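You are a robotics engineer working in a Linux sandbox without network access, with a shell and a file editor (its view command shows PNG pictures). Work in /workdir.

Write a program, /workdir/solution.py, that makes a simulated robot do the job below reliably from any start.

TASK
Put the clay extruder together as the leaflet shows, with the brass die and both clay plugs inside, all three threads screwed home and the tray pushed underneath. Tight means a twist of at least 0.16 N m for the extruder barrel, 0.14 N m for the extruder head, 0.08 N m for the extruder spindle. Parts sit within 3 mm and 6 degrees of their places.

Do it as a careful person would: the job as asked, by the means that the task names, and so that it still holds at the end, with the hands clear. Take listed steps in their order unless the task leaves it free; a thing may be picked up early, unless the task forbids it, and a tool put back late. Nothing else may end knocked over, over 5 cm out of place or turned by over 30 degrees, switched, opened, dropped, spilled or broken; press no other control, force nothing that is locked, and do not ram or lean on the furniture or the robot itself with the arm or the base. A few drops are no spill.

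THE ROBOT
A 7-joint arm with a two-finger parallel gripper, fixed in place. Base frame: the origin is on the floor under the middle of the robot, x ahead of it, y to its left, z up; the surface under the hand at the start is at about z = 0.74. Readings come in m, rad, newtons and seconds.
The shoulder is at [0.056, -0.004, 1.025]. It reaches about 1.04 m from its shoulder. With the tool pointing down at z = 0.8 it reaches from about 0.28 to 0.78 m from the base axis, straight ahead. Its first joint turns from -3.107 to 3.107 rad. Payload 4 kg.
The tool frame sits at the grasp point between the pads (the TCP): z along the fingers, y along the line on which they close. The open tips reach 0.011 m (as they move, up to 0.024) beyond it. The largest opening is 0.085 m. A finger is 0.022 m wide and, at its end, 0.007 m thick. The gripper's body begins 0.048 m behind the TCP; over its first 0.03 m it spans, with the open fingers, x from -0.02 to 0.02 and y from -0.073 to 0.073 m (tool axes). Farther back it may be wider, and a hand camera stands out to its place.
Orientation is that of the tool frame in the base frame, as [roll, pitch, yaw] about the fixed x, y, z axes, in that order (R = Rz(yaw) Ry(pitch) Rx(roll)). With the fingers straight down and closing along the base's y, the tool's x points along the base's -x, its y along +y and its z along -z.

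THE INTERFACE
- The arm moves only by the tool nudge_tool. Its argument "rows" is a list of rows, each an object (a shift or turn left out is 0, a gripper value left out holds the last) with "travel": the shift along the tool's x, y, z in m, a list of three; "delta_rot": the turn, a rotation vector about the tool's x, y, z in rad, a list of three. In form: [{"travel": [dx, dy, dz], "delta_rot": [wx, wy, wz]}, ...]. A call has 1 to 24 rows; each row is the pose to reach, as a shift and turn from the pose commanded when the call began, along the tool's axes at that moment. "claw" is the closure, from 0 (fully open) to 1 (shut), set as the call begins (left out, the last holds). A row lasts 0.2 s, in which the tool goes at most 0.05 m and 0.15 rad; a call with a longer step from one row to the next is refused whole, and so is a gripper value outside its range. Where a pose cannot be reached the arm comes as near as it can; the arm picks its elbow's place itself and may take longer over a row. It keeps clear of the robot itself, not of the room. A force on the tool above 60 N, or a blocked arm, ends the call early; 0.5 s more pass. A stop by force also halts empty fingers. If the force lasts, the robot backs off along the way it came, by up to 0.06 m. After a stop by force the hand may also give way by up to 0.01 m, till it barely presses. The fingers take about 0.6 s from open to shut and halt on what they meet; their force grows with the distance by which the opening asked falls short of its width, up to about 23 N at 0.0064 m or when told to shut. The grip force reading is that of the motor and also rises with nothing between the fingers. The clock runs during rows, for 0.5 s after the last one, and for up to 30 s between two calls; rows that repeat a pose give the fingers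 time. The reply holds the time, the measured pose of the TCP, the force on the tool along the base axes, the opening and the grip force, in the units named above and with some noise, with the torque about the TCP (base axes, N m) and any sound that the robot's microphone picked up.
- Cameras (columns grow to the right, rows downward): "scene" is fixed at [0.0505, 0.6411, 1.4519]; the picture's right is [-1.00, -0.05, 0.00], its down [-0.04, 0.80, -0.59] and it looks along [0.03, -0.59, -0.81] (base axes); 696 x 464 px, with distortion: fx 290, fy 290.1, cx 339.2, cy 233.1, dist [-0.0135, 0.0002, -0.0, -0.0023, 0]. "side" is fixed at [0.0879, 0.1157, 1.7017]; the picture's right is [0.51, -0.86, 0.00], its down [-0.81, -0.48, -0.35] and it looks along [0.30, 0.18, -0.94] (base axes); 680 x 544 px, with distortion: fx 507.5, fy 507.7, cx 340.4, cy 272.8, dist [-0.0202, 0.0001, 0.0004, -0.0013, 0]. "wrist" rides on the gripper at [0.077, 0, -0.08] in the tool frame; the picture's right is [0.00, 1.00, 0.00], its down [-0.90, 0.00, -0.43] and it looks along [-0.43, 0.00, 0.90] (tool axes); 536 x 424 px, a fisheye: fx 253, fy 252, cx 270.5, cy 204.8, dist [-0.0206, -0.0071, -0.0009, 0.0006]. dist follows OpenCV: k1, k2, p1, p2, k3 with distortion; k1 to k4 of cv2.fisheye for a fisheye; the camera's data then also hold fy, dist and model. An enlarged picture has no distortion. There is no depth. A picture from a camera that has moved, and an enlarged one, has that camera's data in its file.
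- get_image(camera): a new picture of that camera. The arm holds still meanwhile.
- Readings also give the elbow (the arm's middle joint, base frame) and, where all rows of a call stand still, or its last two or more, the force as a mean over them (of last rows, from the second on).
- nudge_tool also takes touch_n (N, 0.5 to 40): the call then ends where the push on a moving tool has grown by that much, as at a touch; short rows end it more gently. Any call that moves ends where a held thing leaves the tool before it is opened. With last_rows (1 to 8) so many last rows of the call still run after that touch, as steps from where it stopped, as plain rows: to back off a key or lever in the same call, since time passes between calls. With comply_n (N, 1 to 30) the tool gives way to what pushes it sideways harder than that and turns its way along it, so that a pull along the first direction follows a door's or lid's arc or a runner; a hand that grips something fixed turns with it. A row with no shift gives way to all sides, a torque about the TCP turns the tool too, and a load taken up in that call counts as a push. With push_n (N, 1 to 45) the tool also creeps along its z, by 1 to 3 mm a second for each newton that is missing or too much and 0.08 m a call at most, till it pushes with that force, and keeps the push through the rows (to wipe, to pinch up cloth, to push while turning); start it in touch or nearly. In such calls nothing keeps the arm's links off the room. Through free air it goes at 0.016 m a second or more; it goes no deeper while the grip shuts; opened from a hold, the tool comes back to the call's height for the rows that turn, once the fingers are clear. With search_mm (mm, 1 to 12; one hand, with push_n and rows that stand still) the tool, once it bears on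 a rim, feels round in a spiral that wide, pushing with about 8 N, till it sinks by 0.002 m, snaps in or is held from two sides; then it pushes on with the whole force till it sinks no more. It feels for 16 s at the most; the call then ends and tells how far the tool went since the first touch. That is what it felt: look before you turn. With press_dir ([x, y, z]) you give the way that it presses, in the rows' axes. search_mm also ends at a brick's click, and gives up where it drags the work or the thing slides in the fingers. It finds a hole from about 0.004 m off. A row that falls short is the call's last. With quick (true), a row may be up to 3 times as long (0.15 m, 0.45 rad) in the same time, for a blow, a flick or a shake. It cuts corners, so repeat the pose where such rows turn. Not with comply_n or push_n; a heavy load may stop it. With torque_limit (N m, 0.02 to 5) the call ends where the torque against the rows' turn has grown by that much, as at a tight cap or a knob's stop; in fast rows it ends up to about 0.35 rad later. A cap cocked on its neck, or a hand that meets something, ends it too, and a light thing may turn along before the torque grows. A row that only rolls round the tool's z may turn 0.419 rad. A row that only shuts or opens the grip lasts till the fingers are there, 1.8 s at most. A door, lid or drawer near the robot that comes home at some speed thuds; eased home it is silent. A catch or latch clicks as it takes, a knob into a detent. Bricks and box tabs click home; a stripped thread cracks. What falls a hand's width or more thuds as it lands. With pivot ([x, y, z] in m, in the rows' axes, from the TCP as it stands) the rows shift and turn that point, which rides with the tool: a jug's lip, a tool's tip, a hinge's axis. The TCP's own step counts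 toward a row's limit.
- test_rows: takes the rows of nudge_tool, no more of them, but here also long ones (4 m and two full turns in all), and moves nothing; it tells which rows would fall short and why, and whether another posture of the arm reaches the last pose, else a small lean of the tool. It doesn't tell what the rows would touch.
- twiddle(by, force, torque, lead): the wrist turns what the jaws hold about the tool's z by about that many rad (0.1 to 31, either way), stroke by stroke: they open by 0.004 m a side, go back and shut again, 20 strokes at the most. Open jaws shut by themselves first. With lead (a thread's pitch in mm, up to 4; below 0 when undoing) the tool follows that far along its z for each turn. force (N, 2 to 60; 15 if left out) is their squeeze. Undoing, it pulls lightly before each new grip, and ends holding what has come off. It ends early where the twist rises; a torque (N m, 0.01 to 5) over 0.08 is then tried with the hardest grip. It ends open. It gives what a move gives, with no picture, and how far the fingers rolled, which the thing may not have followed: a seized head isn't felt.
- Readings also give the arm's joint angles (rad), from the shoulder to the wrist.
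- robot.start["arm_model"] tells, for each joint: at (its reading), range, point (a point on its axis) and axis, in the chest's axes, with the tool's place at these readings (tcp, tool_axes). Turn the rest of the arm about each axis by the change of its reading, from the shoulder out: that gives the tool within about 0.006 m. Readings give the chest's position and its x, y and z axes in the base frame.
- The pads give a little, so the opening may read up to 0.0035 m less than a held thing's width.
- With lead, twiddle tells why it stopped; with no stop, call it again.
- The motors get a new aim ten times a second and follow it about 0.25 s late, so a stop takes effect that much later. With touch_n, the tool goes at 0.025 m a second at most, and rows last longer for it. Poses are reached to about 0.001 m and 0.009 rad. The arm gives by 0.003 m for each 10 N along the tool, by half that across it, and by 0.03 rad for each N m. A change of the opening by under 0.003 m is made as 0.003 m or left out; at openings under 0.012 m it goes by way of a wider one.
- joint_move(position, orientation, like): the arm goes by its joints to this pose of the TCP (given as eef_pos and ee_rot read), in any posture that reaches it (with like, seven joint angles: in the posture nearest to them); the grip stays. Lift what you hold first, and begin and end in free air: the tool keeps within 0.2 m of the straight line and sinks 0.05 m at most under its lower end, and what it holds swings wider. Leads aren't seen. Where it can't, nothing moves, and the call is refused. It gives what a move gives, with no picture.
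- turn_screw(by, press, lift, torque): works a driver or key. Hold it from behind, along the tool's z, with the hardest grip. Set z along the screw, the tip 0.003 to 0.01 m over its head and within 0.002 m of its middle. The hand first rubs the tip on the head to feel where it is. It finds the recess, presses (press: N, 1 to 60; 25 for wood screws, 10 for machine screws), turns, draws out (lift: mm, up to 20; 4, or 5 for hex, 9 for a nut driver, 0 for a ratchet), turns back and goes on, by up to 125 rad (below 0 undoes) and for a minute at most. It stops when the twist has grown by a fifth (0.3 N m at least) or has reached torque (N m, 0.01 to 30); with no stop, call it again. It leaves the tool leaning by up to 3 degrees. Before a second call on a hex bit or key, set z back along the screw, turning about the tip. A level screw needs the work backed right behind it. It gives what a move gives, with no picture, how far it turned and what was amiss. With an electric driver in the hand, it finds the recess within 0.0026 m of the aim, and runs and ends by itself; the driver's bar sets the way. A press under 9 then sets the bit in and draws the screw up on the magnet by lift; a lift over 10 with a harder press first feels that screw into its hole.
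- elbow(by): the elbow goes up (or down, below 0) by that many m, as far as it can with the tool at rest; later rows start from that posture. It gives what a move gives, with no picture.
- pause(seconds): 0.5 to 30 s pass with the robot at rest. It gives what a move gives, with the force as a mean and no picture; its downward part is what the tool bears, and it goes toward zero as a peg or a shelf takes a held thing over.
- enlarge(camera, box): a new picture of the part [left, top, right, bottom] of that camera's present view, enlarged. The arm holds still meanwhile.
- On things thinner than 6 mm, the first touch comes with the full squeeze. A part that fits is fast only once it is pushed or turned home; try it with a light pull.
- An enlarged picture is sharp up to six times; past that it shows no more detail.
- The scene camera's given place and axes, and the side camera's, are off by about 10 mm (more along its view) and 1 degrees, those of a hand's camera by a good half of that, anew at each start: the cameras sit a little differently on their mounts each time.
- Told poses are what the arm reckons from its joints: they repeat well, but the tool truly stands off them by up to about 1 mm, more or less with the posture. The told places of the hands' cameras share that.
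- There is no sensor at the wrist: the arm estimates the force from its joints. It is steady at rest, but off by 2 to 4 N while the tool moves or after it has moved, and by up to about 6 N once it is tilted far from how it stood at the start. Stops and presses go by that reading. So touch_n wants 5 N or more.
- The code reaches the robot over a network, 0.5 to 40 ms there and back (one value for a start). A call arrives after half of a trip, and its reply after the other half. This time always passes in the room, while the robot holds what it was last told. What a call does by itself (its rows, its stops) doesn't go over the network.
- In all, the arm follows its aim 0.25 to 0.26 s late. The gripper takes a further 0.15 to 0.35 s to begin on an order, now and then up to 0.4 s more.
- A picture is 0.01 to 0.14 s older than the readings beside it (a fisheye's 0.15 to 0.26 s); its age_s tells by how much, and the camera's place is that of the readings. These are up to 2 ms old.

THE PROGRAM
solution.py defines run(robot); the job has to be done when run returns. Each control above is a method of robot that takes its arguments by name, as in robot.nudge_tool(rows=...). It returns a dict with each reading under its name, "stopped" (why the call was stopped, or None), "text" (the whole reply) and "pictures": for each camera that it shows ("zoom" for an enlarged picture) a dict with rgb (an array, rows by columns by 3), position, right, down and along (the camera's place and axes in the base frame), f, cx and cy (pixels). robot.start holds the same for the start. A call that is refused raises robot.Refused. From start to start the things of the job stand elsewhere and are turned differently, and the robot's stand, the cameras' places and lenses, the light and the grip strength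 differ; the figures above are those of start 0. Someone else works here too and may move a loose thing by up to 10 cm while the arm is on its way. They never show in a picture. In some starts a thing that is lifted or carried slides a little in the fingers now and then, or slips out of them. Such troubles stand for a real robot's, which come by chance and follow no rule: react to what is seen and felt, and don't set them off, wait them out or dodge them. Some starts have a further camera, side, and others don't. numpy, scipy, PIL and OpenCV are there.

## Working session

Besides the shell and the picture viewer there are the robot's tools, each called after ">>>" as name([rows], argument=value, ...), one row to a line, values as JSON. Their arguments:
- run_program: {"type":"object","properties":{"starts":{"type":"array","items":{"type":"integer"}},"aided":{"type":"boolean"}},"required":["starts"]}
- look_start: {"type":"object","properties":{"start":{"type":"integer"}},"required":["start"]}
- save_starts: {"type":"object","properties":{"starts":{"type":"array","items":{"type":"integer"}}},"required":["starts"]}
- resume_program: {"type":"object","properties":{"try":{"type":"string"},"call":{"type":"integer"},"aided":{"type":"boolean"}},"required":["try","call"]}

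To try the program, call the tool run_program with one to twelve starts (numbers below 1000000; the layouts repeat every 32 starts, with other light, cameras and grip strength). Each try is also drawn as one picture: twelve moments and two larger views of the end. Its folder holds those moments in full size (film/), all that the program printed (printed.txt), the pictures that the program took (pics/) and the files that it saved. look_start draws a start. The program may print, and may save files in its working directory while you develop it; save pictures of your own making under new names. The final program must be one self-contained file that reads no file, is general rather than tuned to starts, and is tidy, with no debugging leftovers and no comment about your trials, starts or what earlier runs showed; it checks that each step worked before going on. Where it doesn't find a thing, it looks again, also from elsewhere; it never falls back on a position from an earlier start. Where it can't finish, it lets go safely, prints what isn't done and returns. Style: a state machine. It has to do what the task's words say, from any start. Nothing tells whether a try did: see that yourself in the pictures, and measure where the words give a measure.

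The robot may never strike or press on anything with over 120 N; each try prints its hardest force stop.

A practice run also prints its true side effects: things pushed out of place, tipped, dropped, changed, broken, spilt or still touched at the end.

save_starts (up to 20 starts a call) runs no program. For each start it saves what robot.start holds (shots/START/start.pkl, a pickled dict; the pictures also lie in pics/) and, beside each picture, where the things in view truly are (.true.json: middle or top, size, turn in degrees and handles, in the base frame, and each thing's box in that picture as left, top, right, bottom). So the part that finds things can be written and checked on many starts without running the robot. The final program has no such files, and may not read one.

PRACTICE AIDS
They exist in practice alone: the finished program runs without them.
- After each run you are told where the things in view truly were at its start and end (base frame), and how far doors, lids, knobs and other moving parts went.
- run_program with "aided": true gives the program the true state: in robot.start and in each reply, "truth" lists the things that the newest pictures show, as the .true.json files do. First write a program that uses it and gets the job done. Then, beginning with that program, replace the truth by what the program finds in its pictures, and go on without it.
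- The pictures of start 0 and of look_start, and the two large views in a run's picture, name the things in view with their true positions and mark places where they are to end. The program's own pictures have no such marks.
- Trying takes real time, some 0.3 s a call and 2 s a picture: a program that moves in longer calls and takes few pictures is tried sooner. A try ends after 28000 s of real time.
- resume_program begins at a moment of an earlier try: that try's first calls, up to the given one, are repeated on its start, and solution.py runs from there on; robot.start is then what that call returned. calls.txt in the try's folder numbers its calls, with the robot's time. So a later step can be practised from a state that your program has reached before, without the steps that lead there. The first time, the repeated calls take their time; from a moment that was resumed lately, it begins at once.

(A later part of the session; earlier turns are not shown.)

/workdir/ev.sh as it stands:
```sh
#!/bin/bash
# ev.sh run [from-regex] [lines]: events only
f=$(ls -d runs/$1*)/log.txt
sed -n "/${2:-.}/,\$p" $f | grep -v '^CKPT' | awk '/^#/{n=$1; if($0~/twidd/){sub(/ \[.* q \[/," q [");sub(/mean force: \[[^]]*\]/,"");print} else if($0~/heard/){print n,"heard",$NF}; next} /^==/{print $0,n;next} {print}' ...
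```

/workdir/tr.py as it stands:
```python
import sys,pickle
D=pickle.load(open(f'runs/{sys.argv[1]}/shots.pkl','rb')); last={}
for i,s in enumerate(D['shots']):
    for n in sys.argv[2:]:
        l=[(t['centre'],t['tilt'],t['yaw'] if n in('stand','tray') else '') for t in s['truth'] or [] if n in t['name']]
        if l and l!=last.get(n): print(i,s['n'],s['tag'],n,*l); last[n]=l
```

View /workdir/v/a.png

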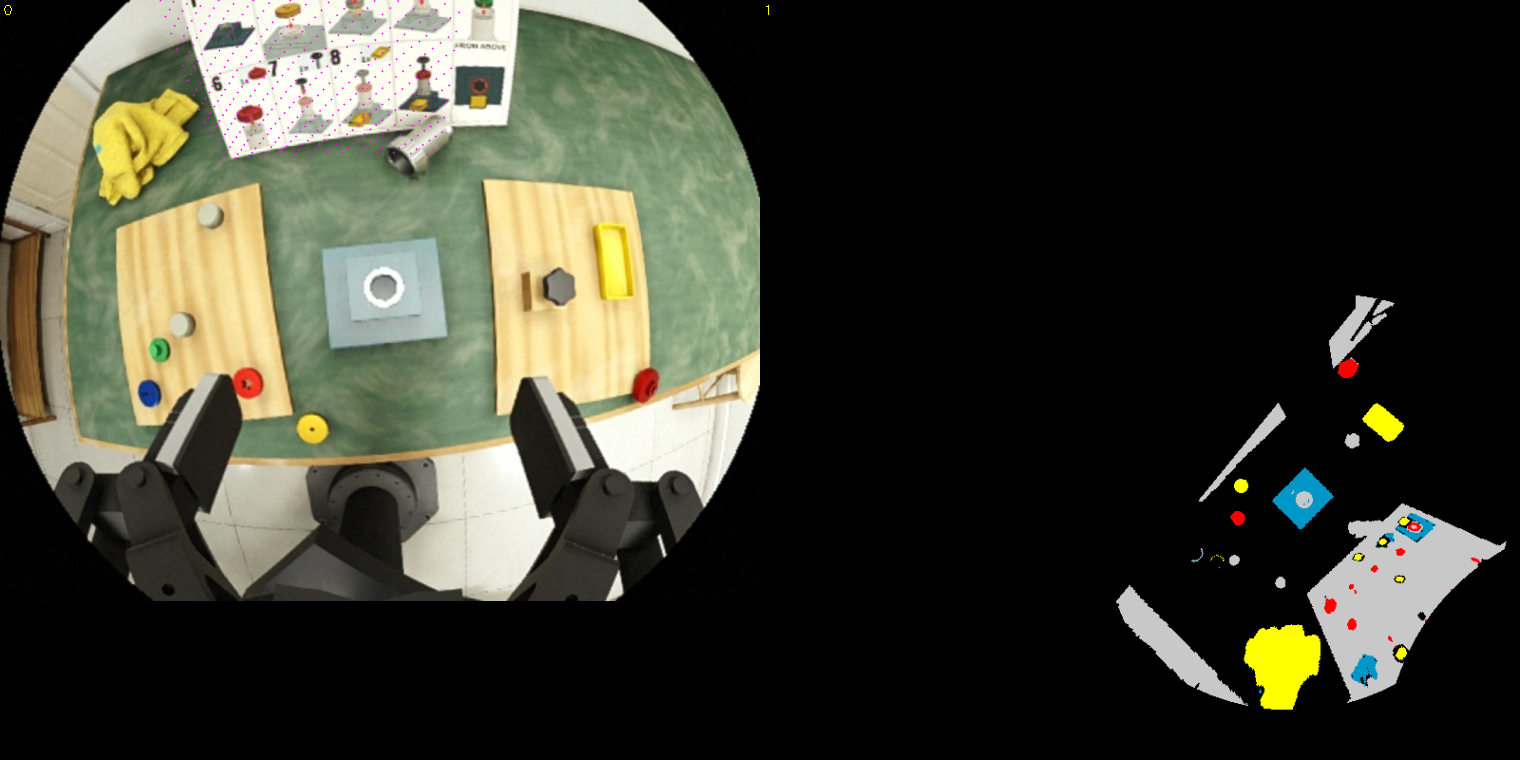

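```bash
cd /workdir && ./ev.sh 015_start142 'FETCH plug' 200 | grep -v identify | sed -n '8,60p' | grep -v 'refind\|share\|RECOVER\|sight' | head -24;  python3 tr.py 015_start142 plug | tail -12 | cut -c1-130; for s in 142 149 227 224; do echo "-- $s"; ./ev.sh 015_start$s 'FETCH tray' 100 | grep -v 'identify\|refind\|survey\|SURVEY\|RECOVER'; done
```

```text
insert plug foot 131.142 lowest 132 [-0.7 2.2 0.7]
== CHECK plug #239
check plug 0.93 56 foot 74.57 seat 74 tilt 0.7 [1.3 0.3]
== FETCH plug #242
take plug lean 8 0.69 [-1.007 -0.404 0.143] tilt 0.1 0.0
hold plug 0.73 26 0.73 26 [-0.2 -0.2 -0.3 0. -0. 0. ] [-0.2 -0.2 -0.2 0. -0. 0. ]
== INSERT plug #250
hold plug 0.65 20 0.64 22 [-0. -0.3 0. 0. 0.1 0. ] [ 0. -0.3 -0.1 0. 0. 0. ]
insert plug foot 132.051 lowest 132 [-2.8 0.3 1.1]
== CHECK plug #261
check plug 0.74 37 foot 105.01 seat 97 tilt 0.8 [-0.8 0.8]
SETBACK the plug sits too high
== CHECK plug #270
check plug 0.74 36 foot 104.92 seat 97 tilt 1.2 [-0.5 0.8]
SETBACK the plug sits too high
== CHECK plug #279
check plug 0.73 34 foot 104.74 seat 97 tilt 0.7 [-0.6 0.5]
SETBACK the plug sits too high
== CHECK plug #288
check plug 0.74 37 foot 104.97 seat 97 tilt 1.0 [-0.8 0.8]
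SETBACK the plug sits too high
== CHECK plug #297
check plug 0.74 37 foot 105.15 seat 97 tilt 1.2 [-0.5 0.8]
SETBACK the plug sits too high
0 1  plug ([0.287, 0.726, 0.763], 0, '') ([0.231, 0.669, 0.763], 0, '')
76 231 FETCH plug plug ([0.287, 0.726, 0.763], 0, '') ([0.231, 0.67, 0.804], 0, '')
77 233 INSERT plug plug ([0.287, 0.726, 0.763], 0, '') ([0.448, 0.526, 0.923], 0, '')
79 242 CHECK plug plug ([0.287, 0.726, 0.763], 0, '') ([0.449, 0.526, 0.825], 0, '')
81 250 FETCH plug plug ([0.287, 0.726, 0.804], 0, '') ([0.449, 0.526, 0.825], 0, '')
82 252 INSERT plug plug ([0.448, 0.527, 0.923], 0, '') ([0.449, 0.526, 0.825], 0, '')
84 264 CHECK plug plug ([0.447, 0.526, 0.848], 0, '') ([0.448, 0.526, 0.825], 0, '')
103 346 CHECK piston plug ([0.448, 0.526, 0.848], 0, '') ([0.448, 0.526, 0.825], 0, '')
108 380 CHECK head plug ([0.447, 0.526, 0.848], 0, '') ([0.448, 0.526, 0.825], 0, '')
-- 142
== FETCH tray 
take tray lean 32 0.81 [-0.884 0.695 1.513] tilt 0.3 1.2
SETBACK lifting the tray was stopped: stopped in row 5: the held thing left the tool; the commanded pose is now the measured one
== FETCH tray #466
take tray lean 32 0.77 [0.934 1.136 0.871 ] tilt 0.6 1.7
SETBACK the fingers met something on their way to the tray
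== FETCH tray #498
take tray lean 32 0.62 [0.688 0.440 1.215] tilt 1.3 2.1
hold tray 0.86 87 0.87 90 [-0.7 -0.1 -0.9 -0.8 1. -0.5] [-0.9 -0.1 -0.3 -1.4 1.2 -0.8]
== SLIDE_TRAY tray #507
share 0.720
sight stand 0.75 83 [ 0.1 -1. 0.5]
hold tray 0.97 109 0.98 109 [-0.4 -0.6 1.1 -0.2 0.5 -0.2] [-0.4 -0.6 1.2 -0.4 0.7 -0.2]
== SEAT_TRAY tray #514
seated [ -0.675 -22.630 12.162] [-4.6 -3.1 -0.4] None
== CHECK_TRAY tray #520
tray 0.51 [0.401 0.360 0.002] 0.78 miss [-0.085 0.102 ] yaw 0.362
== FINISH #523
-- 149
== FETCH tray 
take tray lean 32 0.84 [-2.101 0.836 0.573] tilt 0.7 0.7
SETBACK the fingers met something on their way to the tray
== FETCH tray #377
take tray lean 32 0.83 [-0.067 0.285 1.823] tilt 0.5 0.6
hold tray 0.8 80 0.8 81 [ 0.1 -0. -0.6 -0.8 -0.4 -0.5] [ 0.2 -0.1 -0.8 -1.2 -0. -0.7]
== SLIDE_TRAY tray #386
share 0.727
sight stand 0.72 60 [ 0.6 -0.2 0.4]
hold tray 0.86 92 0.81 79 [ 0.5 0.1 0.1 0.1 -0.1 0.1] [ 1.4 -0. -1.9 0.5 -0. 0.3]
== SEAT_TRAY tray #392
seated [ 0.694 -22.833 12.236] [-1.2 -2. 0.4] stopped in row 10: the force on the tool changed by as much as was asked; the commanded pose now lies on the row's line, as far along as the too
== CHECK_TRAY tray #401
tray 0.46 [ 1.085 0.673 -0.083] 0.83 miss [0.905 0.166] yaw -0.049
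== FINISH #403
-- 227
== FETCH tray 
take tray lean 32 0.66 [ 0.066 -1.077 -0.169] tilt 0.5 0.1
hold tray 0.7 49 0.8 70 [-1.4 -0. 0.3 -0.3 0.2 0.2] [-2.7 0.1 -2. -0.4 -6.4 0.3]
== SLIDE_TRAY tray #319
share 0.772
SETBACK no clear way for the arm
== SLIDE_TRAY tray #323
share 0.772
SETBACK no clear way for the arm
== SLIDE_TRAY tray #326
share 0.772
SETBACK no clear way for the arm
== CHECK_TRAY tray #335
tray 0.56 [ 0.017 0.267 -0.210] 0.06 miss [-1.486 -3.543] yaw -0.274
== FETCH tray #354
take tray lean 32 0.62 [-0.392 1.422 -0.286] tilt 0.9 0.3
hold tray 0.64 38 0.71 54 [-2.9 0.1 0.2 0.3 -3.1 -0.2] [-3.4 -0.4 -0.8 0.6 -5.8 -0.4]
== SLIDE_TRAY tray #362
share 0.772
sight stand 0.59 57 [ 1.2 -0. -0.1]
hold tray 0.74 60 0.72 60 [-0.1 0.2 -0.6 -0.7 0.1 0.3] [ 0.8 0.4 -2.4 -0.9 -0.3 0.4]
tray stop [ 0.344 -90.511 15.412] [ 2.2 -1.1 -2.2]
SETBACK the tray met something on its way into the tunnel
== SLIDE_TRAY tray #374
share 0.772
sight stand 0.57 50 [ 0.6 0.4 -0.2]
hold tray 0.71 56 0.72 57 [ 0.6 -0.2 -0.5 -0. -0.1 0. ] [ 0.4 -0.1 -0.1 -0.2 -0. 0.1]
== SEAT_TRAY tray #379
seated [ -0.183 -23.338 12.655] [-2.3 -3.6 2.7] None
== CHECK_TRAY tray #388
tray 0.49 [-0.743 1.290 -0.204] 0.83 miss [-3.000 -0.016] yaw -0.786
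== REGRIP_TRAY tray #390
take tray lean 32 0.6 [ 3.382 -1.438 0.165] tilt 0.5 0.9
== SEAT_TRAY tray #396
seated [ 0.272 -21.849 11.489] [ 1.6 -5.1 -0.3] None
== CHECK_TRAY tray #402
tray 0.48 [ 0.616 -0.883 -0.269] 0.79 miss [-3.136 0.539] yaw -0.002
== REGRIP_TRAY tray #404
take tray lean 32 0.62 [ 2.125 -1.924 -0.232] tilt 0.3 0.5
== SEAT_TRAY tray #410
seated [ -0.639 -21.691 11.558] [-1. -2.1 -2.1] None
== CHECK_TRAY tray #416
tray 0.47 [ 0.047 0.220 -0.368] 0.82 miss [-2.698 0.296] yaw -0.243
== REGRIP_TRAY tray #418
take tray lean 32 0.68 [ 1.899 -1.838 -0.242] tilt 0.6 0.6
== SEAT_TRAY tray #424
seated [ -0.512 -21.903 11.526] [ 1.3 -1.8 -1.7] None
== CHECK_TRAY tray #433
tray 0.49 [ 0.305 0.437 -0.237] 0.82 miss [-3.046 -0.115] yaw -0.490
== REGRIP_TRAY tray #435
take tray lean 32 0.7 [ 1.835 -2.172 -0.13 ] tilt 0.6 0.8
== SEAT_TRAY tray #441
seated [ -0.445 -22.574 11.856] [ 0.4 -2.4 -1. ] None
== CHECK_TRAY tray #448
tray 0.48 [-0.467 -0.154 -0.244] 0.82 miss [-2.602 0.404] yaw 0.027
== REGRIP_TRAY tray #450
take tray lean 32 0.69 [ 2.212 -1.856 -0.056] tilt 0.5 0.4
== SEAT_TRAY tray #456
seated [ -0.561 -21.669 11.026] [ 0.3 -2.4 -2.7] None
== CHECK_TRAY tray #462
tray 0.47 [-0.217 -0.035 -0.334] 0.82 miss [-3.018 0.465] yaw -0.092
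== REGRIP_TRAY tray #464
take tray lean 32 0.68 [ 1.754 -1.348 -0.002] tilt 0.6 0.2
== SEAT_TRAY tray #470
seated [ -0.361 -21.752 11.846] [ 1.7 -0.8 -2. ] None
== CHECK_TRAY tray #477
tray 0.49 [ 0.161 -0.267 -0.295] 0.82 miss [-2.758 0.321] yaw 0.032
== REGRIP_TRAY tray #479
take tray lean 32 0.66 [ 1.869 -1.107 0.250] tilt 0.6 0.3
== SEAT_TRAY tray #485
seated [ -0.679 -21.806 11.440] [-0.2 -3.7 -1.9] None
== CHECK_TRAY tray #491
tray 0.47 [ 0.531 0.338 -0.302] 0.82 miss [-2.692 -0.064] yaw -0.318
== REGRIP_TRAY tray #493
take tray lean 32 0.68 [ 1.696 -2.290 -0.210] tilt 0.5 0.5
== SEAT_TRAY tray #499
seated [ -0.244 -22.329 11.794 ] [-0.8 -0.7 -2.2] None
== CHECK_TRAY tray #506
tray 0.47 [-0.272 -0.170 -0.367] 0.83 miss [-3.053 0.448] yaw -0.000
== REGRIP_TRAY tray #508
take tray lean 32 0.7 [ 1.956 -1.560 -0.130] tilt 0.5 0.4
== SEAT_TRAY tray #514
seated [ -0.828 -22.083 12.066] [ 0.5 -1.3 -2.7] None
== CHECK_TRAY tray #521
tray 0.49 [ 0.029 -0.003 -0.237] 0.81 miss [-2.795 0.199] yaw 0.219
== REGRIP_TRAY tray #523
-- 224
== FETCH tray 
take tray lean 32 0.66 [ 0.162 -1.747 0.360] tilt 1.2 0.5
hold tray 0.61 32 0.74 61 [-1.5 0.1 -1.5 0.8 -1.8 -0.5] [-2.5 0.1 -3.4 0.7 -6.8 -0.5]
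== SLIDE_TRAY tray #315
SETBACK the tray cannot be brought to its place as it is held
== SLIDE_TRAY tray #318
SETBACK the tray cannot be brought to its place as it is held
== SLIDE_TRAY tray #321
SETBACK the tray cannot be brought to its place as it is held
== CHECK_TRAY tray #329
tray 0.59 [ 0.891 -1.236 -0.153 ] 0.07 miss [4.132 1.145] yaw 1.403
== FETCH tray #359
take tray lean 32 0.47 [ 2.125 -3.987 -0.605] tilt 2.1 2.1
hold tray 0.68 46 0.7 50 [-2.7 0.4 -0.5 -0.4 -1.2 0.2] [-2.1 0.2 -3.4 -0.2 -3.8 0.1]
== SLIDE_TRAY tray #367
share 0.720
SETBACK no clear way for the arm
== SLIDE_TRAY tray #370
share 0.720
sight stand 0.56 44 [ 3. -0.1 -0.2]
hold tray 0.72 54 0.71 50 [ 0.7 -0.1 -1. 0. -1. -0. ] [ 0.6 -0.1 -0.9 -0.1 -1.2 0.1]
== SEAT_TRAY tray #375
seated [ 0.562 -24.301 12.410] [-3.8 -4.4 4.6] None
== CHECK_TRAY tray #384
tray 0.5 [ 0.417 0.711 -0.218] 0.82 miss [-2.709 0.070] yaw -0.712
== REGRIP_TRAY tray #386
take tray lean 32 0.68 [-1.038 0.950 -0.228 ] tilt 0.5 0.4
== SEAT_TRAY tray #392
seated [ 0.024 -23.048 11.555] [-4.2 0. -1.4] None
== CHECK_TRAY tray #399
tray 0.5 [ 0.579 -0.605 -0.189] 0.8 miss [2.751 0.009] yaw 0.622
== REGRIP_TRAY tray #401
take tray lean 32 0.72 [ 1.217 -1.358 -0.302] tilt 0.5 0.6
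== SEAT_TRAY tray #407
seated [ 0.404 -22.649 12.122] [-1.2 -2.2 -0.3] None
== CHECK_TRAY tray #413
tray 0.5 [-0.283 0.420 -0.133] 0.8 miss [-0.529 -0.222] yaw 0.074
== FINISH #415
```

```bash
cd /workdir && wc -l src/*.py && cat src/10_head.py src/20_arm.py src/25_shapes.py
```

```text
  113 src/10_head.py
  125 src/20_arm.py
  140 src/25_shapes.py
  135 src/30_cam.py
   86 src/35_fit.py
  190 src/40_scene.py
   72 src/45_look.py
  160 src/47_chart.py
  200 src/50_plan.py
  181 src/55_survey.py
  154 src/60_work.py
  365 src/70_job.py
 1921 total
"""Assembles the clay extruder: die, barrel, two plugs, piston, head, spindle, tray."""
from contextlib import contextmanager
from dataclasses import dataclass, field, replace
from enum import Enum
from itertools import product

import cv2
import numpy as np
from scipy import ndimage
from scipy.optimize import least_squares
from scipy.spatial.transform import Rotation

MM = 1e-3
DEG = np.pi / 180
UP = np.array([0.0, 0.0, 1.0])
TABLE_Z = 0.74


class Setback(Exception):
    """A step did not work; the state machine decides what to do about it."""


# ---------------------------------------------------------------- geometry

def unit(v):
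    v = np.asarray(v, float)
    return v / (np.linalg.norm(v, axis=-1, keepdims=True) + 1e-12)


def heading(angle):
    return np.array([np.cos(angle), np.sin(angle), 0.0])


def bearing(v):
    return np.arctan2(v[1], v[0])


def wrap(angle):
    return (angle + np.pi) % (2 * np.pi) - np.pi


def angle_between(a, b):
    return np.arccos(np.clip(unit(a) @ unit(b), -1, 1))


def turn(rotvec):
    return cv2.Rodrigues(np.asarray(rotvec, float))[0]


def rotvec(matrix):
    return Rotation.from_matrix(matrix).as_rotvec()


def swing(a, b):
    """The shortest rotation that takes direction a to direction b."""
    return turn(unit(np.cross(a, b)) * angle_between(a, b))


@dataclass(frozen=True, eq=False)
class Pose:
    p: np.ndarray
    R: np.ndarray = field(default_factory=lambda: np.eye(3))

    @staticmethod
    def of(p, z, x):
        """The pose at p with the given z axis and its x axis nearest to x."""
        z = unit(z)
        x = unit(x - z * (x @ z))
        return Pose(np.asarray(p, float), np.column_stack([x, np.cross(z, x), z]))

    x = property(lambda self: self.R[:, 0])
    y = property(lambda self: self.R[:, 1])
    z = property(lambda self: self.R[:, 2])

    def __matmul__(self, other):
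        return Pose(self.p + self.R @ other.p, self.R @ other.R)

    def inverse(self):
        return Pose(-self.R.T @ self.p, self.R.T)

    def outer(self, points):
        return np.asarray(points) @ self.R.T + self.p

    def inner(self, points):
        return (np.asarray(points) - self.p) @ self.R

    def shifted(self, shift):
        return Pose(self.p + shift, self.R)

    def at_height(self, z):
        return Pose(np.array([self.p[0], self.p[1], z]), self.R)

    def toward(self, other, share):
        return Pose(self.p + share * (other.p - self.p),
                    self.R @ turn(share * rotvec(self.R.T @ other.R)))


def spun(angle):
    return Pose(np.zeros(3), turn(UP * angle))


def levelled(pose):
    """The pose, set level on the table."""
    return Pose(pose.p).at_height(TABLE_Z) @ spun(bearing(pose.x))


def pitched(angle):
    """A turn about the tool's y; a positive one lifts the camera's side."""
    return Pose(np.zeros(3), turn([0, angle, 0]))


def backed(tool, distance):
    return tool.shifted(-distance * tool.z)


# ---------------------------------------------------------------- the arm

class Kinematics:
    """Reach and joint limits of the arm with its elbow up."""

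    def __init__(self, start):
        model = start["arm_model"]
        chest = Pose(np.array(start["chest position"]), np.array(start["chest axes"]).T)
        axes = np.array(model["tool_axes"]) @ chest.R.T
        self.low, self.high = np.array(model["range"]).T
        self.points = chest.outer(model["point"])
        self.axes = unit(np.array(model["axis"]) @ chest.R.T)
        self.tool = Pose.of(chest.outer(model["tcp"]), axes[2], axes[0])
        self.tool, self.points, self.axes = self.chain(-np.array(model["at"]))
        self.base = self.points[0] * [1, 1, 0]
        self.signs = np.sign(self.axes.sum(1))

    def chain(self, joints):
        """The tool's pose, and a point and the axis of each joint."""
        link, points, axes = Pose(np.zeros(3)), [], []
        for point, axis, angle in zip(self.points, self.axes, joints):
            points.append(link.outer(point))
            axes.append(link.R @ axis)
            R = turn(axis * angle)
            link = link @ Pose(point - R @ point, R)
        return link @ self.tool, np.array(points), np.array(axes)

    def solve(self, pose):
        """Joint angles for the pose, or None where it is out of reach."""
        shoulder, elbow, wrist = self.points[[1, 3, 5], 2]
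        upper, fore = elbow - shoulder, wrist - elbow
        centre = pose.p - (self.tool.p[2] - wrist) * pose.z - self.base - shoulder * UP
        swivel, out = bearing(centre), np.hypot(*centre[:2])
        cosine = (out ** 2 + centre[2] ** 2 - upper ** 2 - fore ** 2) / (2 * upper * fore)
        if abs(cosine) > 1:
            return None
        bend = np.arccos(cosine)
        lift = np.arctan2(out, centre[2]) - np.arctan2(fore * np.sin(bend), upper + fore * cosine)
        rest = (turn(UP * swivel) @ turn([0, lift + bend, 0])).T @ pose.R @ self.tool.R.T
        return self.signs * [swivel, lift, 0, bend, bearing(rest[:, 2]),
                             np.arccos(np.clip(rest[2, 2], -1, 1)), np.arctan2(rest[2, 1], -rest[2, 0])]

    def slack(self, joints):
        """How far the joints are from their ends and from a straight elbow or wrist."""
        if joints is None:
            return -1.0
        return min((joints - self.low).min(), (self.high - joints).min(),
                   joints[3] - 0.1, joints[5] - 0.15)


class Arm:
    """Moves the tool and keeps the latest readings."""
    OPENING = 0.0853

    def __init__(self, robot):
        self.robot = robot
        self.kinematics = Kinematics(robot.start)
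        self.read(robot.start)
        self.aim = self.pose

    def read(self, reply):
        self.pose = Pose(np.array(reply["eef_pos"]),
                         Rotation.from_euler("xyz", reply["ee_rot"]).as_matrix())
        self.joints = np.array(reply["joint angles"])
        self.force = np.array(reply["ft_force"])
        self.width = reply["width"]
        self.squeeze = reply["gripper_force"]
        self.stopped = reply["stopped"]
        self.text = reply["text"]

    def call(self, control, **arguments):
        self.read(getattr(self.robot, control)(**arguments))
        self.aim = self.pose

    def follow(self, poses, **options):
        """Runs through the poses, one a row. Returns why it was stopped, or None."""
        for first in range(0, len(poses), 24):
            batch = poses[first:first + 24]
            steps = [self.aim.inverse() @ pose for pose in batch]
            rows = [{"travel": s.p.tolist(), "delta_rot": rotvec(s.R).tolist()} for s in steps]
            self.call("nudge_tool", rows=rows, **options)
            if self.stopped:
                break
            self.aim = batch[-1]
        return self.stopped

    @staticmethod
    def line(start, goal, step=0.035, twist=0.12):
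        rows = int(max(np.linalg.norm(goal.p - start.p) / step,
                       np.linalg.norm(rotvec(start.R.T @ goal.R)) / twist)) + 1
        return [start.toward(goal, (k + 1) / rows) for k in range(rows)]

    def move(self, goal, step=0.035, **options):
        return self.follow(self.line(self.aim, goal, step) + [goal], **options)

    def settle(self, goal):
        """Moves to the goal and works the joints' dead band out of the pose."""
        self.move(goal, step=0.015)
        for _ in range(3):
            miss = goal.p - self.pose.p
            if self.stopped or np.linalg.norm(miss * [1, 1, 0.5]) < 0.5 * MM:
                break
            self.follow([self.aim.shifted(0.8 * miss)] * 2)

    def sweep(self, waypoints, step=0.04, twist=0.13):
        """Runs through the waypoints at an even speed."""
        waypoints = [self.aim, *waypoints]
        cost = [max(np.linalg.norm(b.p - a.p) / step, np.linalg.norm(rotvec(a.R.T @ b.R)) / twist)
                for a, b in zip(waypoints, waypoints[1:])]
        marks = np.r_[0, np.cumsum(np.array(cost) + 1e-6)]
        poses = []
        for mark in np.linspace(0, marks[-1], int(marks[-1]) + 2)[1:-1]:
            k = np.searchsorted(marks, mark) - 1
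            poses.append(waypoints[k].toward(waypoints[k + 1], (mark - marks[k]) / cost[k]))
        return self.follow(poses + [waypoints[-1]] * 2)

    def elbow_up(self):
        if abs(self.joints[2]) > 0.4:
            self.call("elbow", by=0.3)

    def set_opening(self, width):
        claw = float(np.clip(1 - width / self.OPENING, 0, 1))
        self.follow([self.aim] * 2, claw=claw)


# ---------------------------------------------------------------- shapes (sizes in mm)

class Region:
    """The inside of a polygon, less a thin skin."""

    def __init__(self, polygon):
        self.cell = max(0.1 * MM, np.ptp(polygon) / 1600)
        self.corner = polygon.min(0) - 10 * self.cell
        cells = np.round((polygon - self.corner) / self.cell).astype(np.int32)
        mask = cv2.fillPoly(np.zeros(cells.max(0)[::-1] + 10, np.uint8), [cells], 1)
        self.mask = cv2.erode(mask, np.ones((5, 5), np.uint8)) > 0

    def holds(self, u, v):
        column = np.clip((u - self.corner[0]) / self.cell + 0.5, 0, self.mask.shape[1] - 1)
        row = np.clip((v - self.corner[1]) / self.cell + 0.5, 0, self.mask.shape[0] - 1)
        return self.mask[row.astype(int), column.astype(int)]


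def strokes(corners, spacing=1.5 * MM):
    """Points and directions along a line through the corners."""
    corners = np.asarray(corners, float)
    legs = np.diff(corners, axis=0)
    marks = np.r_[0, np.cumsum(np.linalg.norm(legs, axis=1))]
    count = max(2, round(marks[-1] / spacing))
    at = (np.arange(count) + 0.5) / count * marks[-1]
    leg = np.searchsorted(marks, at) - 1
    return np.hstack([corners[leg] + unit(legs)[leg] * (at - marks[leg])[:, None], unit(legs)[leg]])


class Lathe:
    """A solid of revolution from its (radius, height) profile."""

    def __init__(self, profile):
        self.profile = np.array(profile, float) * MM
        self.region = Region(np.vstack([self.profile, self.profile[::-1] * [-1, 1]])
                             if self.profile[0, 0] == 0 else self.profile)
        rings = []
        for radius, z in profile:
            count = int(np.clip(8 * np.ceil(radius / 2), 0, 96))
            c, s = (f(np.arange(count) * 2 * np.pi / max(count, 1)) for f in (np.cos, np.sin))
            rings.append(np.column_stack([radius * MM * c, radius * MM * s, 0 * c + z * MM,
                                          -s, c, 0 * c]))
        self.edges = np.vstack(rings)

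    def holds(self, points):
        return self.region.holds(np.hypot(points[..., 0], points[..., 1]), points[..., 2])

    def outline(self, eye):
        lines = [self.edges]
        for (r0, z0), (r1, z1) in zip(self.profile, self.profile[1:]):
            if z1 - z0 > 3.5 * MM and np.hypot(*eye[:2]) > 1.2 * r0 and abs(r1 - r0) < 1 * MM:
                for side in (-1, 1):
                    out = heading(bearing(eye) + side * np.arccos(r0 / np.hypot(*eye[:2])))
                    lines.append(strokes([r0 * out + z0 * UP, r1 * out + z1 * UP], 1 * MM))
        return np.vstack(lines)


class Prism:
    """An upright solid on a polygon, with a bevel round its top, less the prism cut out of it."""

    def __init__(self, polygon, low, high, bevel=0.0, cut=None):
        polygon = np.array(polygon, float) * MM
        top = polygon - bevel * MM * np.sign(polygon - polygon.mean(0))
        self.low, self.shoulder, self.high = low * MM, (high - bevel) * MM, high * MM
        self.region, self.cut = Region(polygon), cut
        loops = [(polygon, self.low), (polygon, self.shoulder)] + [(top, self.high)] * bool(bevel)
        lines = [strokes([[*corner, z] for corner in [*loop, loop[0]]], 2 * MM) for loop, z in loops]
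        if len(polygon) == 4:
            lines += [strokes([[*c, self.low], [*c, self.shoulder]], 2 * MM) for c in polygon]
        self.edges = np.vstack(lines + ([cut.edges] if cut else []))

    def holds(self, points):
        x, y, z = np.moveaxis(points, -1, 0)
        inside = (z > self.low + 0.2 * MM) & (z < self.shoulder - 0.2 * MM) & self.region.holds(x, y)
        return inside & ~self.cut.holds(points) if self.cut else inside

    def outline(self, eye):
        return self.edges


def rectangle(x0, x1, y0, y1):
    return [(x0, y0), (x1, y0), (x1, y1), (x0, y1)]


def rounded(half_x, half_y, radius):
    return [(sx * (half_x - radius) + radius * np.cos(a), sy * (half_y - radius) + radius * np.sin(a))
            for k, (sx, sy) in enumerate([(1, 1), (-1, 1), (-1, -1), (1, -1)])
            for a in (k + np.linspace(0, 1, 5)) * np.pi / 2]


def lobed(radius, depth):
    return [(radius + depth * np.cos(6 * a)) * heading(a)[:2] for a in np.arange(96) * np.pi / 48]


class Shape:
    """A thing made of solids; its foot is at z = 0."""
    STRIDE = np.r_[0.5:3:0.5, 3:12:1.0, 12:130:2.5] * MM

    def __init__(self, *solids):
        self.solids = solids
        self.points = np.vstack([solid.edges[:, :3] for solid in solids])
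        self.middle = (self.points.min(0) + self.points.max(0)) / 2
        self.size = 2 * np.linalg.norm(self.points - self.middle, axis=1).max()
        self.height = self.points[:, 2].max()
        self.low, self.high = self.points.min(0), self.points.max(0)
        steps = [np.linspace(a + 0.4 * MM, b - 0.4 * MM, int((b - a) / (4.5 * MM)) + 2)
                 for a, b in zip(self.low, self.high)]
        cells = np.stack(np.meshgrid(*steps, indexing="ij"), -1)
        solid = np.any([part.holds(cells) for part in solids], 0)
        self.skin = np.vstack([self.points[::2], cells[solid & ~ndimage.binary_erosion(solid)]])

    def outline(self, eye):
        return np.vstack([solid.outline(eye) for solid in self.solids])

    def hides(self, points, eye):
        stride = self.STRIDE[self.STRIDE < self.size]
        rays = points[:, None] + unit(eye - points)[:, None] * stride[:, None]
        return np.any([solid.holds(rays).any(1) for solid in self.solids], 0)


PLATE_TOP = 10 * MM
BOARD_TOP = 12 * MM
NECK = Lathe([(22, 52), (22, 63), (21, 64), (16, 64), (15, 63), (15, 52)])
STAND = Shape(Prism(rectangle(-75, 75, -65, 65), 0, 10, 1),
              Prism(rectangle(-41, 41, -34, 40), 10, 52, 0.6, Prism(rectangle(-31, 31, -34, 32), 10, 42)), NECK)
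DIE = Shape(Lathe([(3, 0), (14.5, 0), (14.5, 4.2), (20.5, 4.2), (20.5, 13), (19.5, 14), (3, 14)]))
BARREL = Shape(Lathe([(24, 0), (27.2, 0.4), (27.2, 23.7), (22, 24), (22, 76), (22, 87), (21.1, 88),
                      (19.4, 88), (18.3, 86.8), (18.3, 20), (22.6, 20), (22.6, 1.4)]))
PLUG = Shape(Lathe([(0, 0), (15.5, 0), (17, 1.6), (17, 21.4), (15.5, 23), (0, 23)]))
PISTON = Shape(Lathe([(0, 0), (16.5, 0), (17.55, 1.1), (17.55, 4), (17.55, 6), (17.55, 9.1),
                      (16.7, 10), (8, 10), (8, 23), (7, 24), (0, 24)]))
HEAD = Shape(Lathe([(22.6, 0), (27.4, 0), (27.4, 16), (12.4, 16), (12.4, 26), (7.3, 26),
                    (6.2, 25), (6.2, 10), (22.6, 10)]))
SPINDLE = Shape(Lathe([(0, 0), (5, 0), (6, 1), (6, 55), (0, 55)]),
                Prism(lobed(21.1, 1.75), 55, 65), Prism(lobed(19.4, 1.75), 65, 67))
TRAY = Shape(Prism(rounded(28, 55, 5.5), 0, 20, cut=Prism(rounded(25.4, 52.4, 3), 2, 20)))
HOLDER = Shape(Lathe([(0, 0), (29, 0), (29, 30), (0, 30)]))
BOARD = Shape(Prism(rectangle(-135, 135, -160, 160), 0, 12))
```

```bash
cd /workdir && cat src/30_cam.py src/35_fit.py
```

```text
# ---------------------------------------------------------------- the hand's camera

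def picture_pose(picture):
    return Pose.of(picture["position"], np.array(picture["along"]), np.array(picture["right"]))


def project(lens, points):
    """Pixels of points that are given in the camera's frame."""
    x, y, z = np.moveaxis(np.asarray(points), -1, 0)
    if lens.get("model") == "fisheye":
        radius = np.hypot(x, y) + 1e-12
        theta = np.arctan2(radius, z)
        scale = theta * np.polyval([*lens["dist"][::-1], 1], theta ** 2) / radius
    else:
        scale = 1 / np.maximum(z, 1e-6)
    return np.stack([lens["cx"] + lens["f"] * scale * x,
                     lens["cy"] + lens.get("fy", lens["f"]) * scale * y], -1)


class Camera:
    """The wrist camera. Its mount is the camera's pose in the tool's frame."""

    def __init__(self, arm):
        self.arm = arm
        self.lens = arm.robot.get_image(camera="wrist")["pictures"]["wrist"]
        self.told_mount = arm.pose.inverse() @ picture_pose(self.lens)
        self.mount = self.told_mount
        self.load = []      # (shape, pose in the tool's frame) of what the hand holds

    def wide(self):
        return View(self, self.arm.robot.get_image(camera="wrist")["pictures"]["wrist"])

    def close_up(self, point, size):
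        """An enlarged picture of a region of that size round the point."""
        seen = (self.arm.pose @ self.mount).inner(point)
        height, width = self.lens["rgb"].shape[:2]
        half = np.clip(size / 2 * self.lens["f"] / np.linalg.norm(seen), 40, height / 2 - 1)
        u, v = np.clip(project(self.lens, seen), half, [width - half, height - half])
        box = [int(u - half), int(v - half), int(u + half), int(v + half)]
        return View(self, self.arm.robot.enlarge(camera="wrist", box=box)["pictures"]["zoom"])


class Outlook:
    """What the camera would have before it with the tool at a pose."""

    def __init__(self, camera, tool):
        self.camera = camera
        self.tool = tool
        self.lens = camera.lens
        self.told = tool @ camera.told_mount
        self.opening = camera.arm.width
        self.load = [(shape, tool @ hold) for shape, hold in camera.load]

    @property
    def eye(self):
        """The camera's pose, corrected by what is known of its mount."""
        return self.told @ self.camera.told_mount.inverse() @ self.camera.mount

    def pixels(self, points):
        return project(self.lens, self.eye.inner(points))

    def shows(self, points, hiders=(), margin=3):
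        """Which points are in the picture and not behind the hand, its load or a (shape, pose)."""
        u, v = self.pixels(points).T
        height, width = self.lens["rgb"].shape[:2]
        start = self.tool.inner(points)
        ray = self.camera.mount.p - start + 1e-9
        seen = (u > margin) & (u < width - margin) & (v > margin) & (v < height - margin)
        seen &= unit(-ray) @ self.camera.mount.z > 0.53
        for low, high in hand_outline(self.opening):
            a, b = (low - start) / ray, (high - start) / ray
            enter, leave = np.minimum(a, b).max(1), np.maximum(a, b).min(1)
            seen &= ~((enter < leave) & (leave > 0) & (enter < 1))
        for shape, pose in [*hiders, *self.load]:
            seen[seen] = ~shape.hides(pose.inner(points[seen]), pose.inner(self.eye.p))
        return seen


class View(Outlook):
    """A picture with the pose of the tool that took it."""

    def __init__(self, camera, picture):
        super().__init__(camera, camera.arm.pose)
        self.lens = picture
        self.told = picture_pose(picture)
        self.rgb = picture["rgb"]
        self.smooth = cv2.GaussianBlur(self.rgb.astype(np.float32), (0, 0), 0.8)

    def edges(self, shape, pose, beside=(), most=1200):
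        """The shape's visible edge points (its own frame), their pixels and normals."""
        lines = shape.outline(pose.inner(self.eye.p))
        lines = lines[::len(lines) // most + 1]
        lines = lines[self.shows(pose.outer(lines[:, :3]), [(shape, pose), *beside])]
        pixels = self.pixels(pose.outer(lines[:, :3]))
        along = unit(self.pixels(pose.outer(lines[:, :3] + 0.1 * MM * lines[:, 3:])) - pixels)
        return lines[:, :3], pixels, along[:, ::-1] * [1, -1]

    def sample(self, pixels, image=None):
        maps = np.asarray(pixels, np.float32)
        return cv2.remap(self.smooth if image is None else image, maps[..., 0], maps[..., 1],
                         cv2.INTER_LINEAR, borderMode=cv2.BORDER_REPLICATE)

    def nearest_edges(self, pixels, normals, reach):
        """For each pixel: how far along its normal the likeliest edge lies, and its weight."""
        steps = np.arange(-np.ceil(reach) - 2, np.ceil(reach) + 2.1, 0.5)
        line = pixels[:, None] + normals[:, None] * steps[:, None]
        along = 2 * normals[:, None, ::-1] * [1, -1]
        left, middle, right = (self.sample(line + k * along) for k in (-1, 0, 1))
        mean = (left + middle + right) / 3
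        slope = np.linalg.norm(mean[:, 2:] - mean[:, :-2], axis=2)
        askew = np.linalg.norm(right - left, axis=2)[:, 2:-2] / 4
        before, here, after = slope[:, :-2], slope[:, 1:-1], slope[:, 2:]
        offset = steps[2:-2] + 0.25 * (before - after) / np.minimum(before - 2 * here + after, -1e-6)
        weight = here ** 2 / (here ** 2 + 3.5 ** 2) * np.clip(1.3 - 2 * askew / (here + 1e-6), 0, 1)
        weight *= (here >= before) & (here > after)
        merit = weight * here ** 0.25 * np.exp(-np.minimum((offset / reach) ** 2, 50))
        pick = np.arange(len(pixels)), merit.argmax(1)
        return np.clip(offset[pick], -3 * reach, 3 * reach), weight[pick]


def fingertip(opening):
    """How far the fingertips reach beyond the TCP."""
    return np.sqrt((57.1 * MM) ** 2 - (opening / 2 - 4.9 * MM) ** 2) - 32.5 * MM


def hand_outline(opening):
    """Boxes (low and high corner, tool frame) round what the camera sees of the hand."""
    y, tip = opening / 2, fingertip(opening)
    halves = [([-0.0125, y - 0.001, tip - 0.04], [0.0125, y + 0.011, tip + 0.001]),
              ([-0.015, y + 0.004, tip - 0.055], [0.015, y + 0.022, tip - 0.018]),
              ([-0.021, 0.0, -0.09], [0.021, 0.075, tip - 0.042])]
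    return [(np.array(low) * [1, side, 1], np.array(high) * [1, side, 1])
            for low, high in halves for side in (1, -1)]


# ---------------------------------------------------------------- fitting shapes to edges

@dataclass
class Fit:
    pose: Pose
    support: float = 0.0    # the share of the shape's visible edges that the picture shows
    merit: float = -1e3     # grows with the length of the edges shown, falls with that of the others


def spread(shift, tilt, frame=np.eye(3)):
    """Stiffness of a prior that lets a pose go by these shifts (mm) and turns (degrees)."""
    both = np.kron(np.eye(2), frame)
    return both @ np.diag(1 / np.r_[np.array(shift) * MM, np.array(tilt) * DEG] ** 2) @ both.T


def grid(reach, first=(1, 0, 0), second=(0, 1, 0)):
    """Shifts in a plane, up to the reach."""
    steps = np.linspace(-reach, reach, 2 * min(round(reach / (0.8 * MM)), 20) + 1)
    u, v = (a.reshape(-1, 1) for a in np.meshgrid(steps, steps))
    return (u * first + v * second)[(u * u + v * v).ravel() <= 1.05 * reach ** 2]


def nudged(pose, change, centre):
    R = turn(change[3:])
    return Pose(centre + R @ (pose.p - centre) + change[:3], R @ pose.R)


def edge_field(view, blur):
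    """Per pixel, the doubled direction of the edge there, fading where there is none."""
    gx, gy = (cv2.Sobel(view.smooth, cv2.CV_32F, *d, scale=1 / 8) for d in ((1, 0), (0, 1)))
    xx, xy, yy = (cv2.GaussianBlur((a * b).sum(2), (0, 0), 1.0)
                  for a, b in ((gx, gx), (gx, gy), (gy, gy)))
    return cv2.GaussianBlur(np.dstack([xx - yy, 2 * xy]) / (xx + yy + 16)[..., None], (0, 0), blur)


def search(shape, view, guesses, shifts, beside=()):
    """The guesses, each moved by the shift that suits it best, the likeliest first."""
    centre = guesses[0].outer(shape.middle)
    scale = view.lens["f"] / np.linalg.norm(centre - view.eye.p)
    lines = edge_field(view, max(0.7, 0.4 * scale * np.linalg.norm(shifts[0] - shifts[1 % len(shifts)])))
    ranked = []
    for guess in guesses:
        _, pixels, normals = view.edges(shape, guess, beside, 300)
        if len(pixels) < 12:
            continue
        (nx, ny), centre = normals.T, guess.outer(shape.middle)
        moves = view.pixels(centre + shifts) - view.pixels(centre)
        found = view.sample(pixels[None] + moves[:, None], lines)
        score = (found[..., 0] * (nx * nx - ny * ny) + found[..., 1] * 2 * nx * ny).mean(1)
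        ranked.append((score.max(), guess.shifted(shifts[score.argmax()])))
    return [pose for _, pose in sorted(ranked, key=lambda entry: -entry[0])]


def refine(shape, view, pose, prior, beside=(), anchor=None, reaches=(1.6, 1.1, 0.8, 0.55, 0.4, 0.3)):
    """Draws the shape's edges onto the picture's; the prior holds the pose to the anchor."""
    anchor = anchor or pose
    scale = view.lens["f"] / np.linalg.norm(pose.outer(shape.middle) - view.eye.p)
    for reach in np.maximum(np.array(reaches) * MM * scale, 1.2):
        points, pixels, normals = view.edges(shape, pose, beside)
        if len(points) < 20:
            return Fit(pose)
        centre = pose.outer(shape.middle)
        J = np.column_stack([
            ((view.pixels(nudged(pose, 1e-5 * d, centre).outer(points)) - pixels) * normals).sum(1)
            for d in np.eye(6)]) / 1e-5
        offset, weight = view.nearest_edges(pixels, normals, reach)
        drift = np.r_[centre - anchor.outer(shape.middle), rotvec(pose.R @ anchor.R.T)]
        change = np.zeros(6)
        for _ in range(3):
            trust = 0.15 * weight * np.clip(1 - ((offset - J @ change) / (1.6 * reach)) ** 2, 0, 1) ** 2
            change = np.linalg.solve(J.T @ (J * trust[:, None]) + prior,
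                                     J.T @ (trust * offset) - prior @ drift)
        pose = nudged(pose, change, centre)
    hits = weight * np.exp(-((offset - J @ change) / reach) ** 2)
    _, cell = np.unique(pixels // (2 * MM * scale) @ [1, 1e4], return_inverse=True)
    shown = ndimage.maximum(hits, cell, np.arange(cell.max() + 1))
    drift += change
    return Fit(pose, hits.mean(), np.sum(shown - 0.4) - 0.4 * min(drift @ prior @ drift, 50))


def fit_shape(shape, view, guesses, shifts, prior, beside=(), tries=4):
    fits = [refine(shape, view, pose, prior, beside)
            for pose in search(shape, view, guesses, shifts, beside)[:tries]]
    return max(fits, key=lambda fit: fit.merit, default=Fit(guesses[0]))
```

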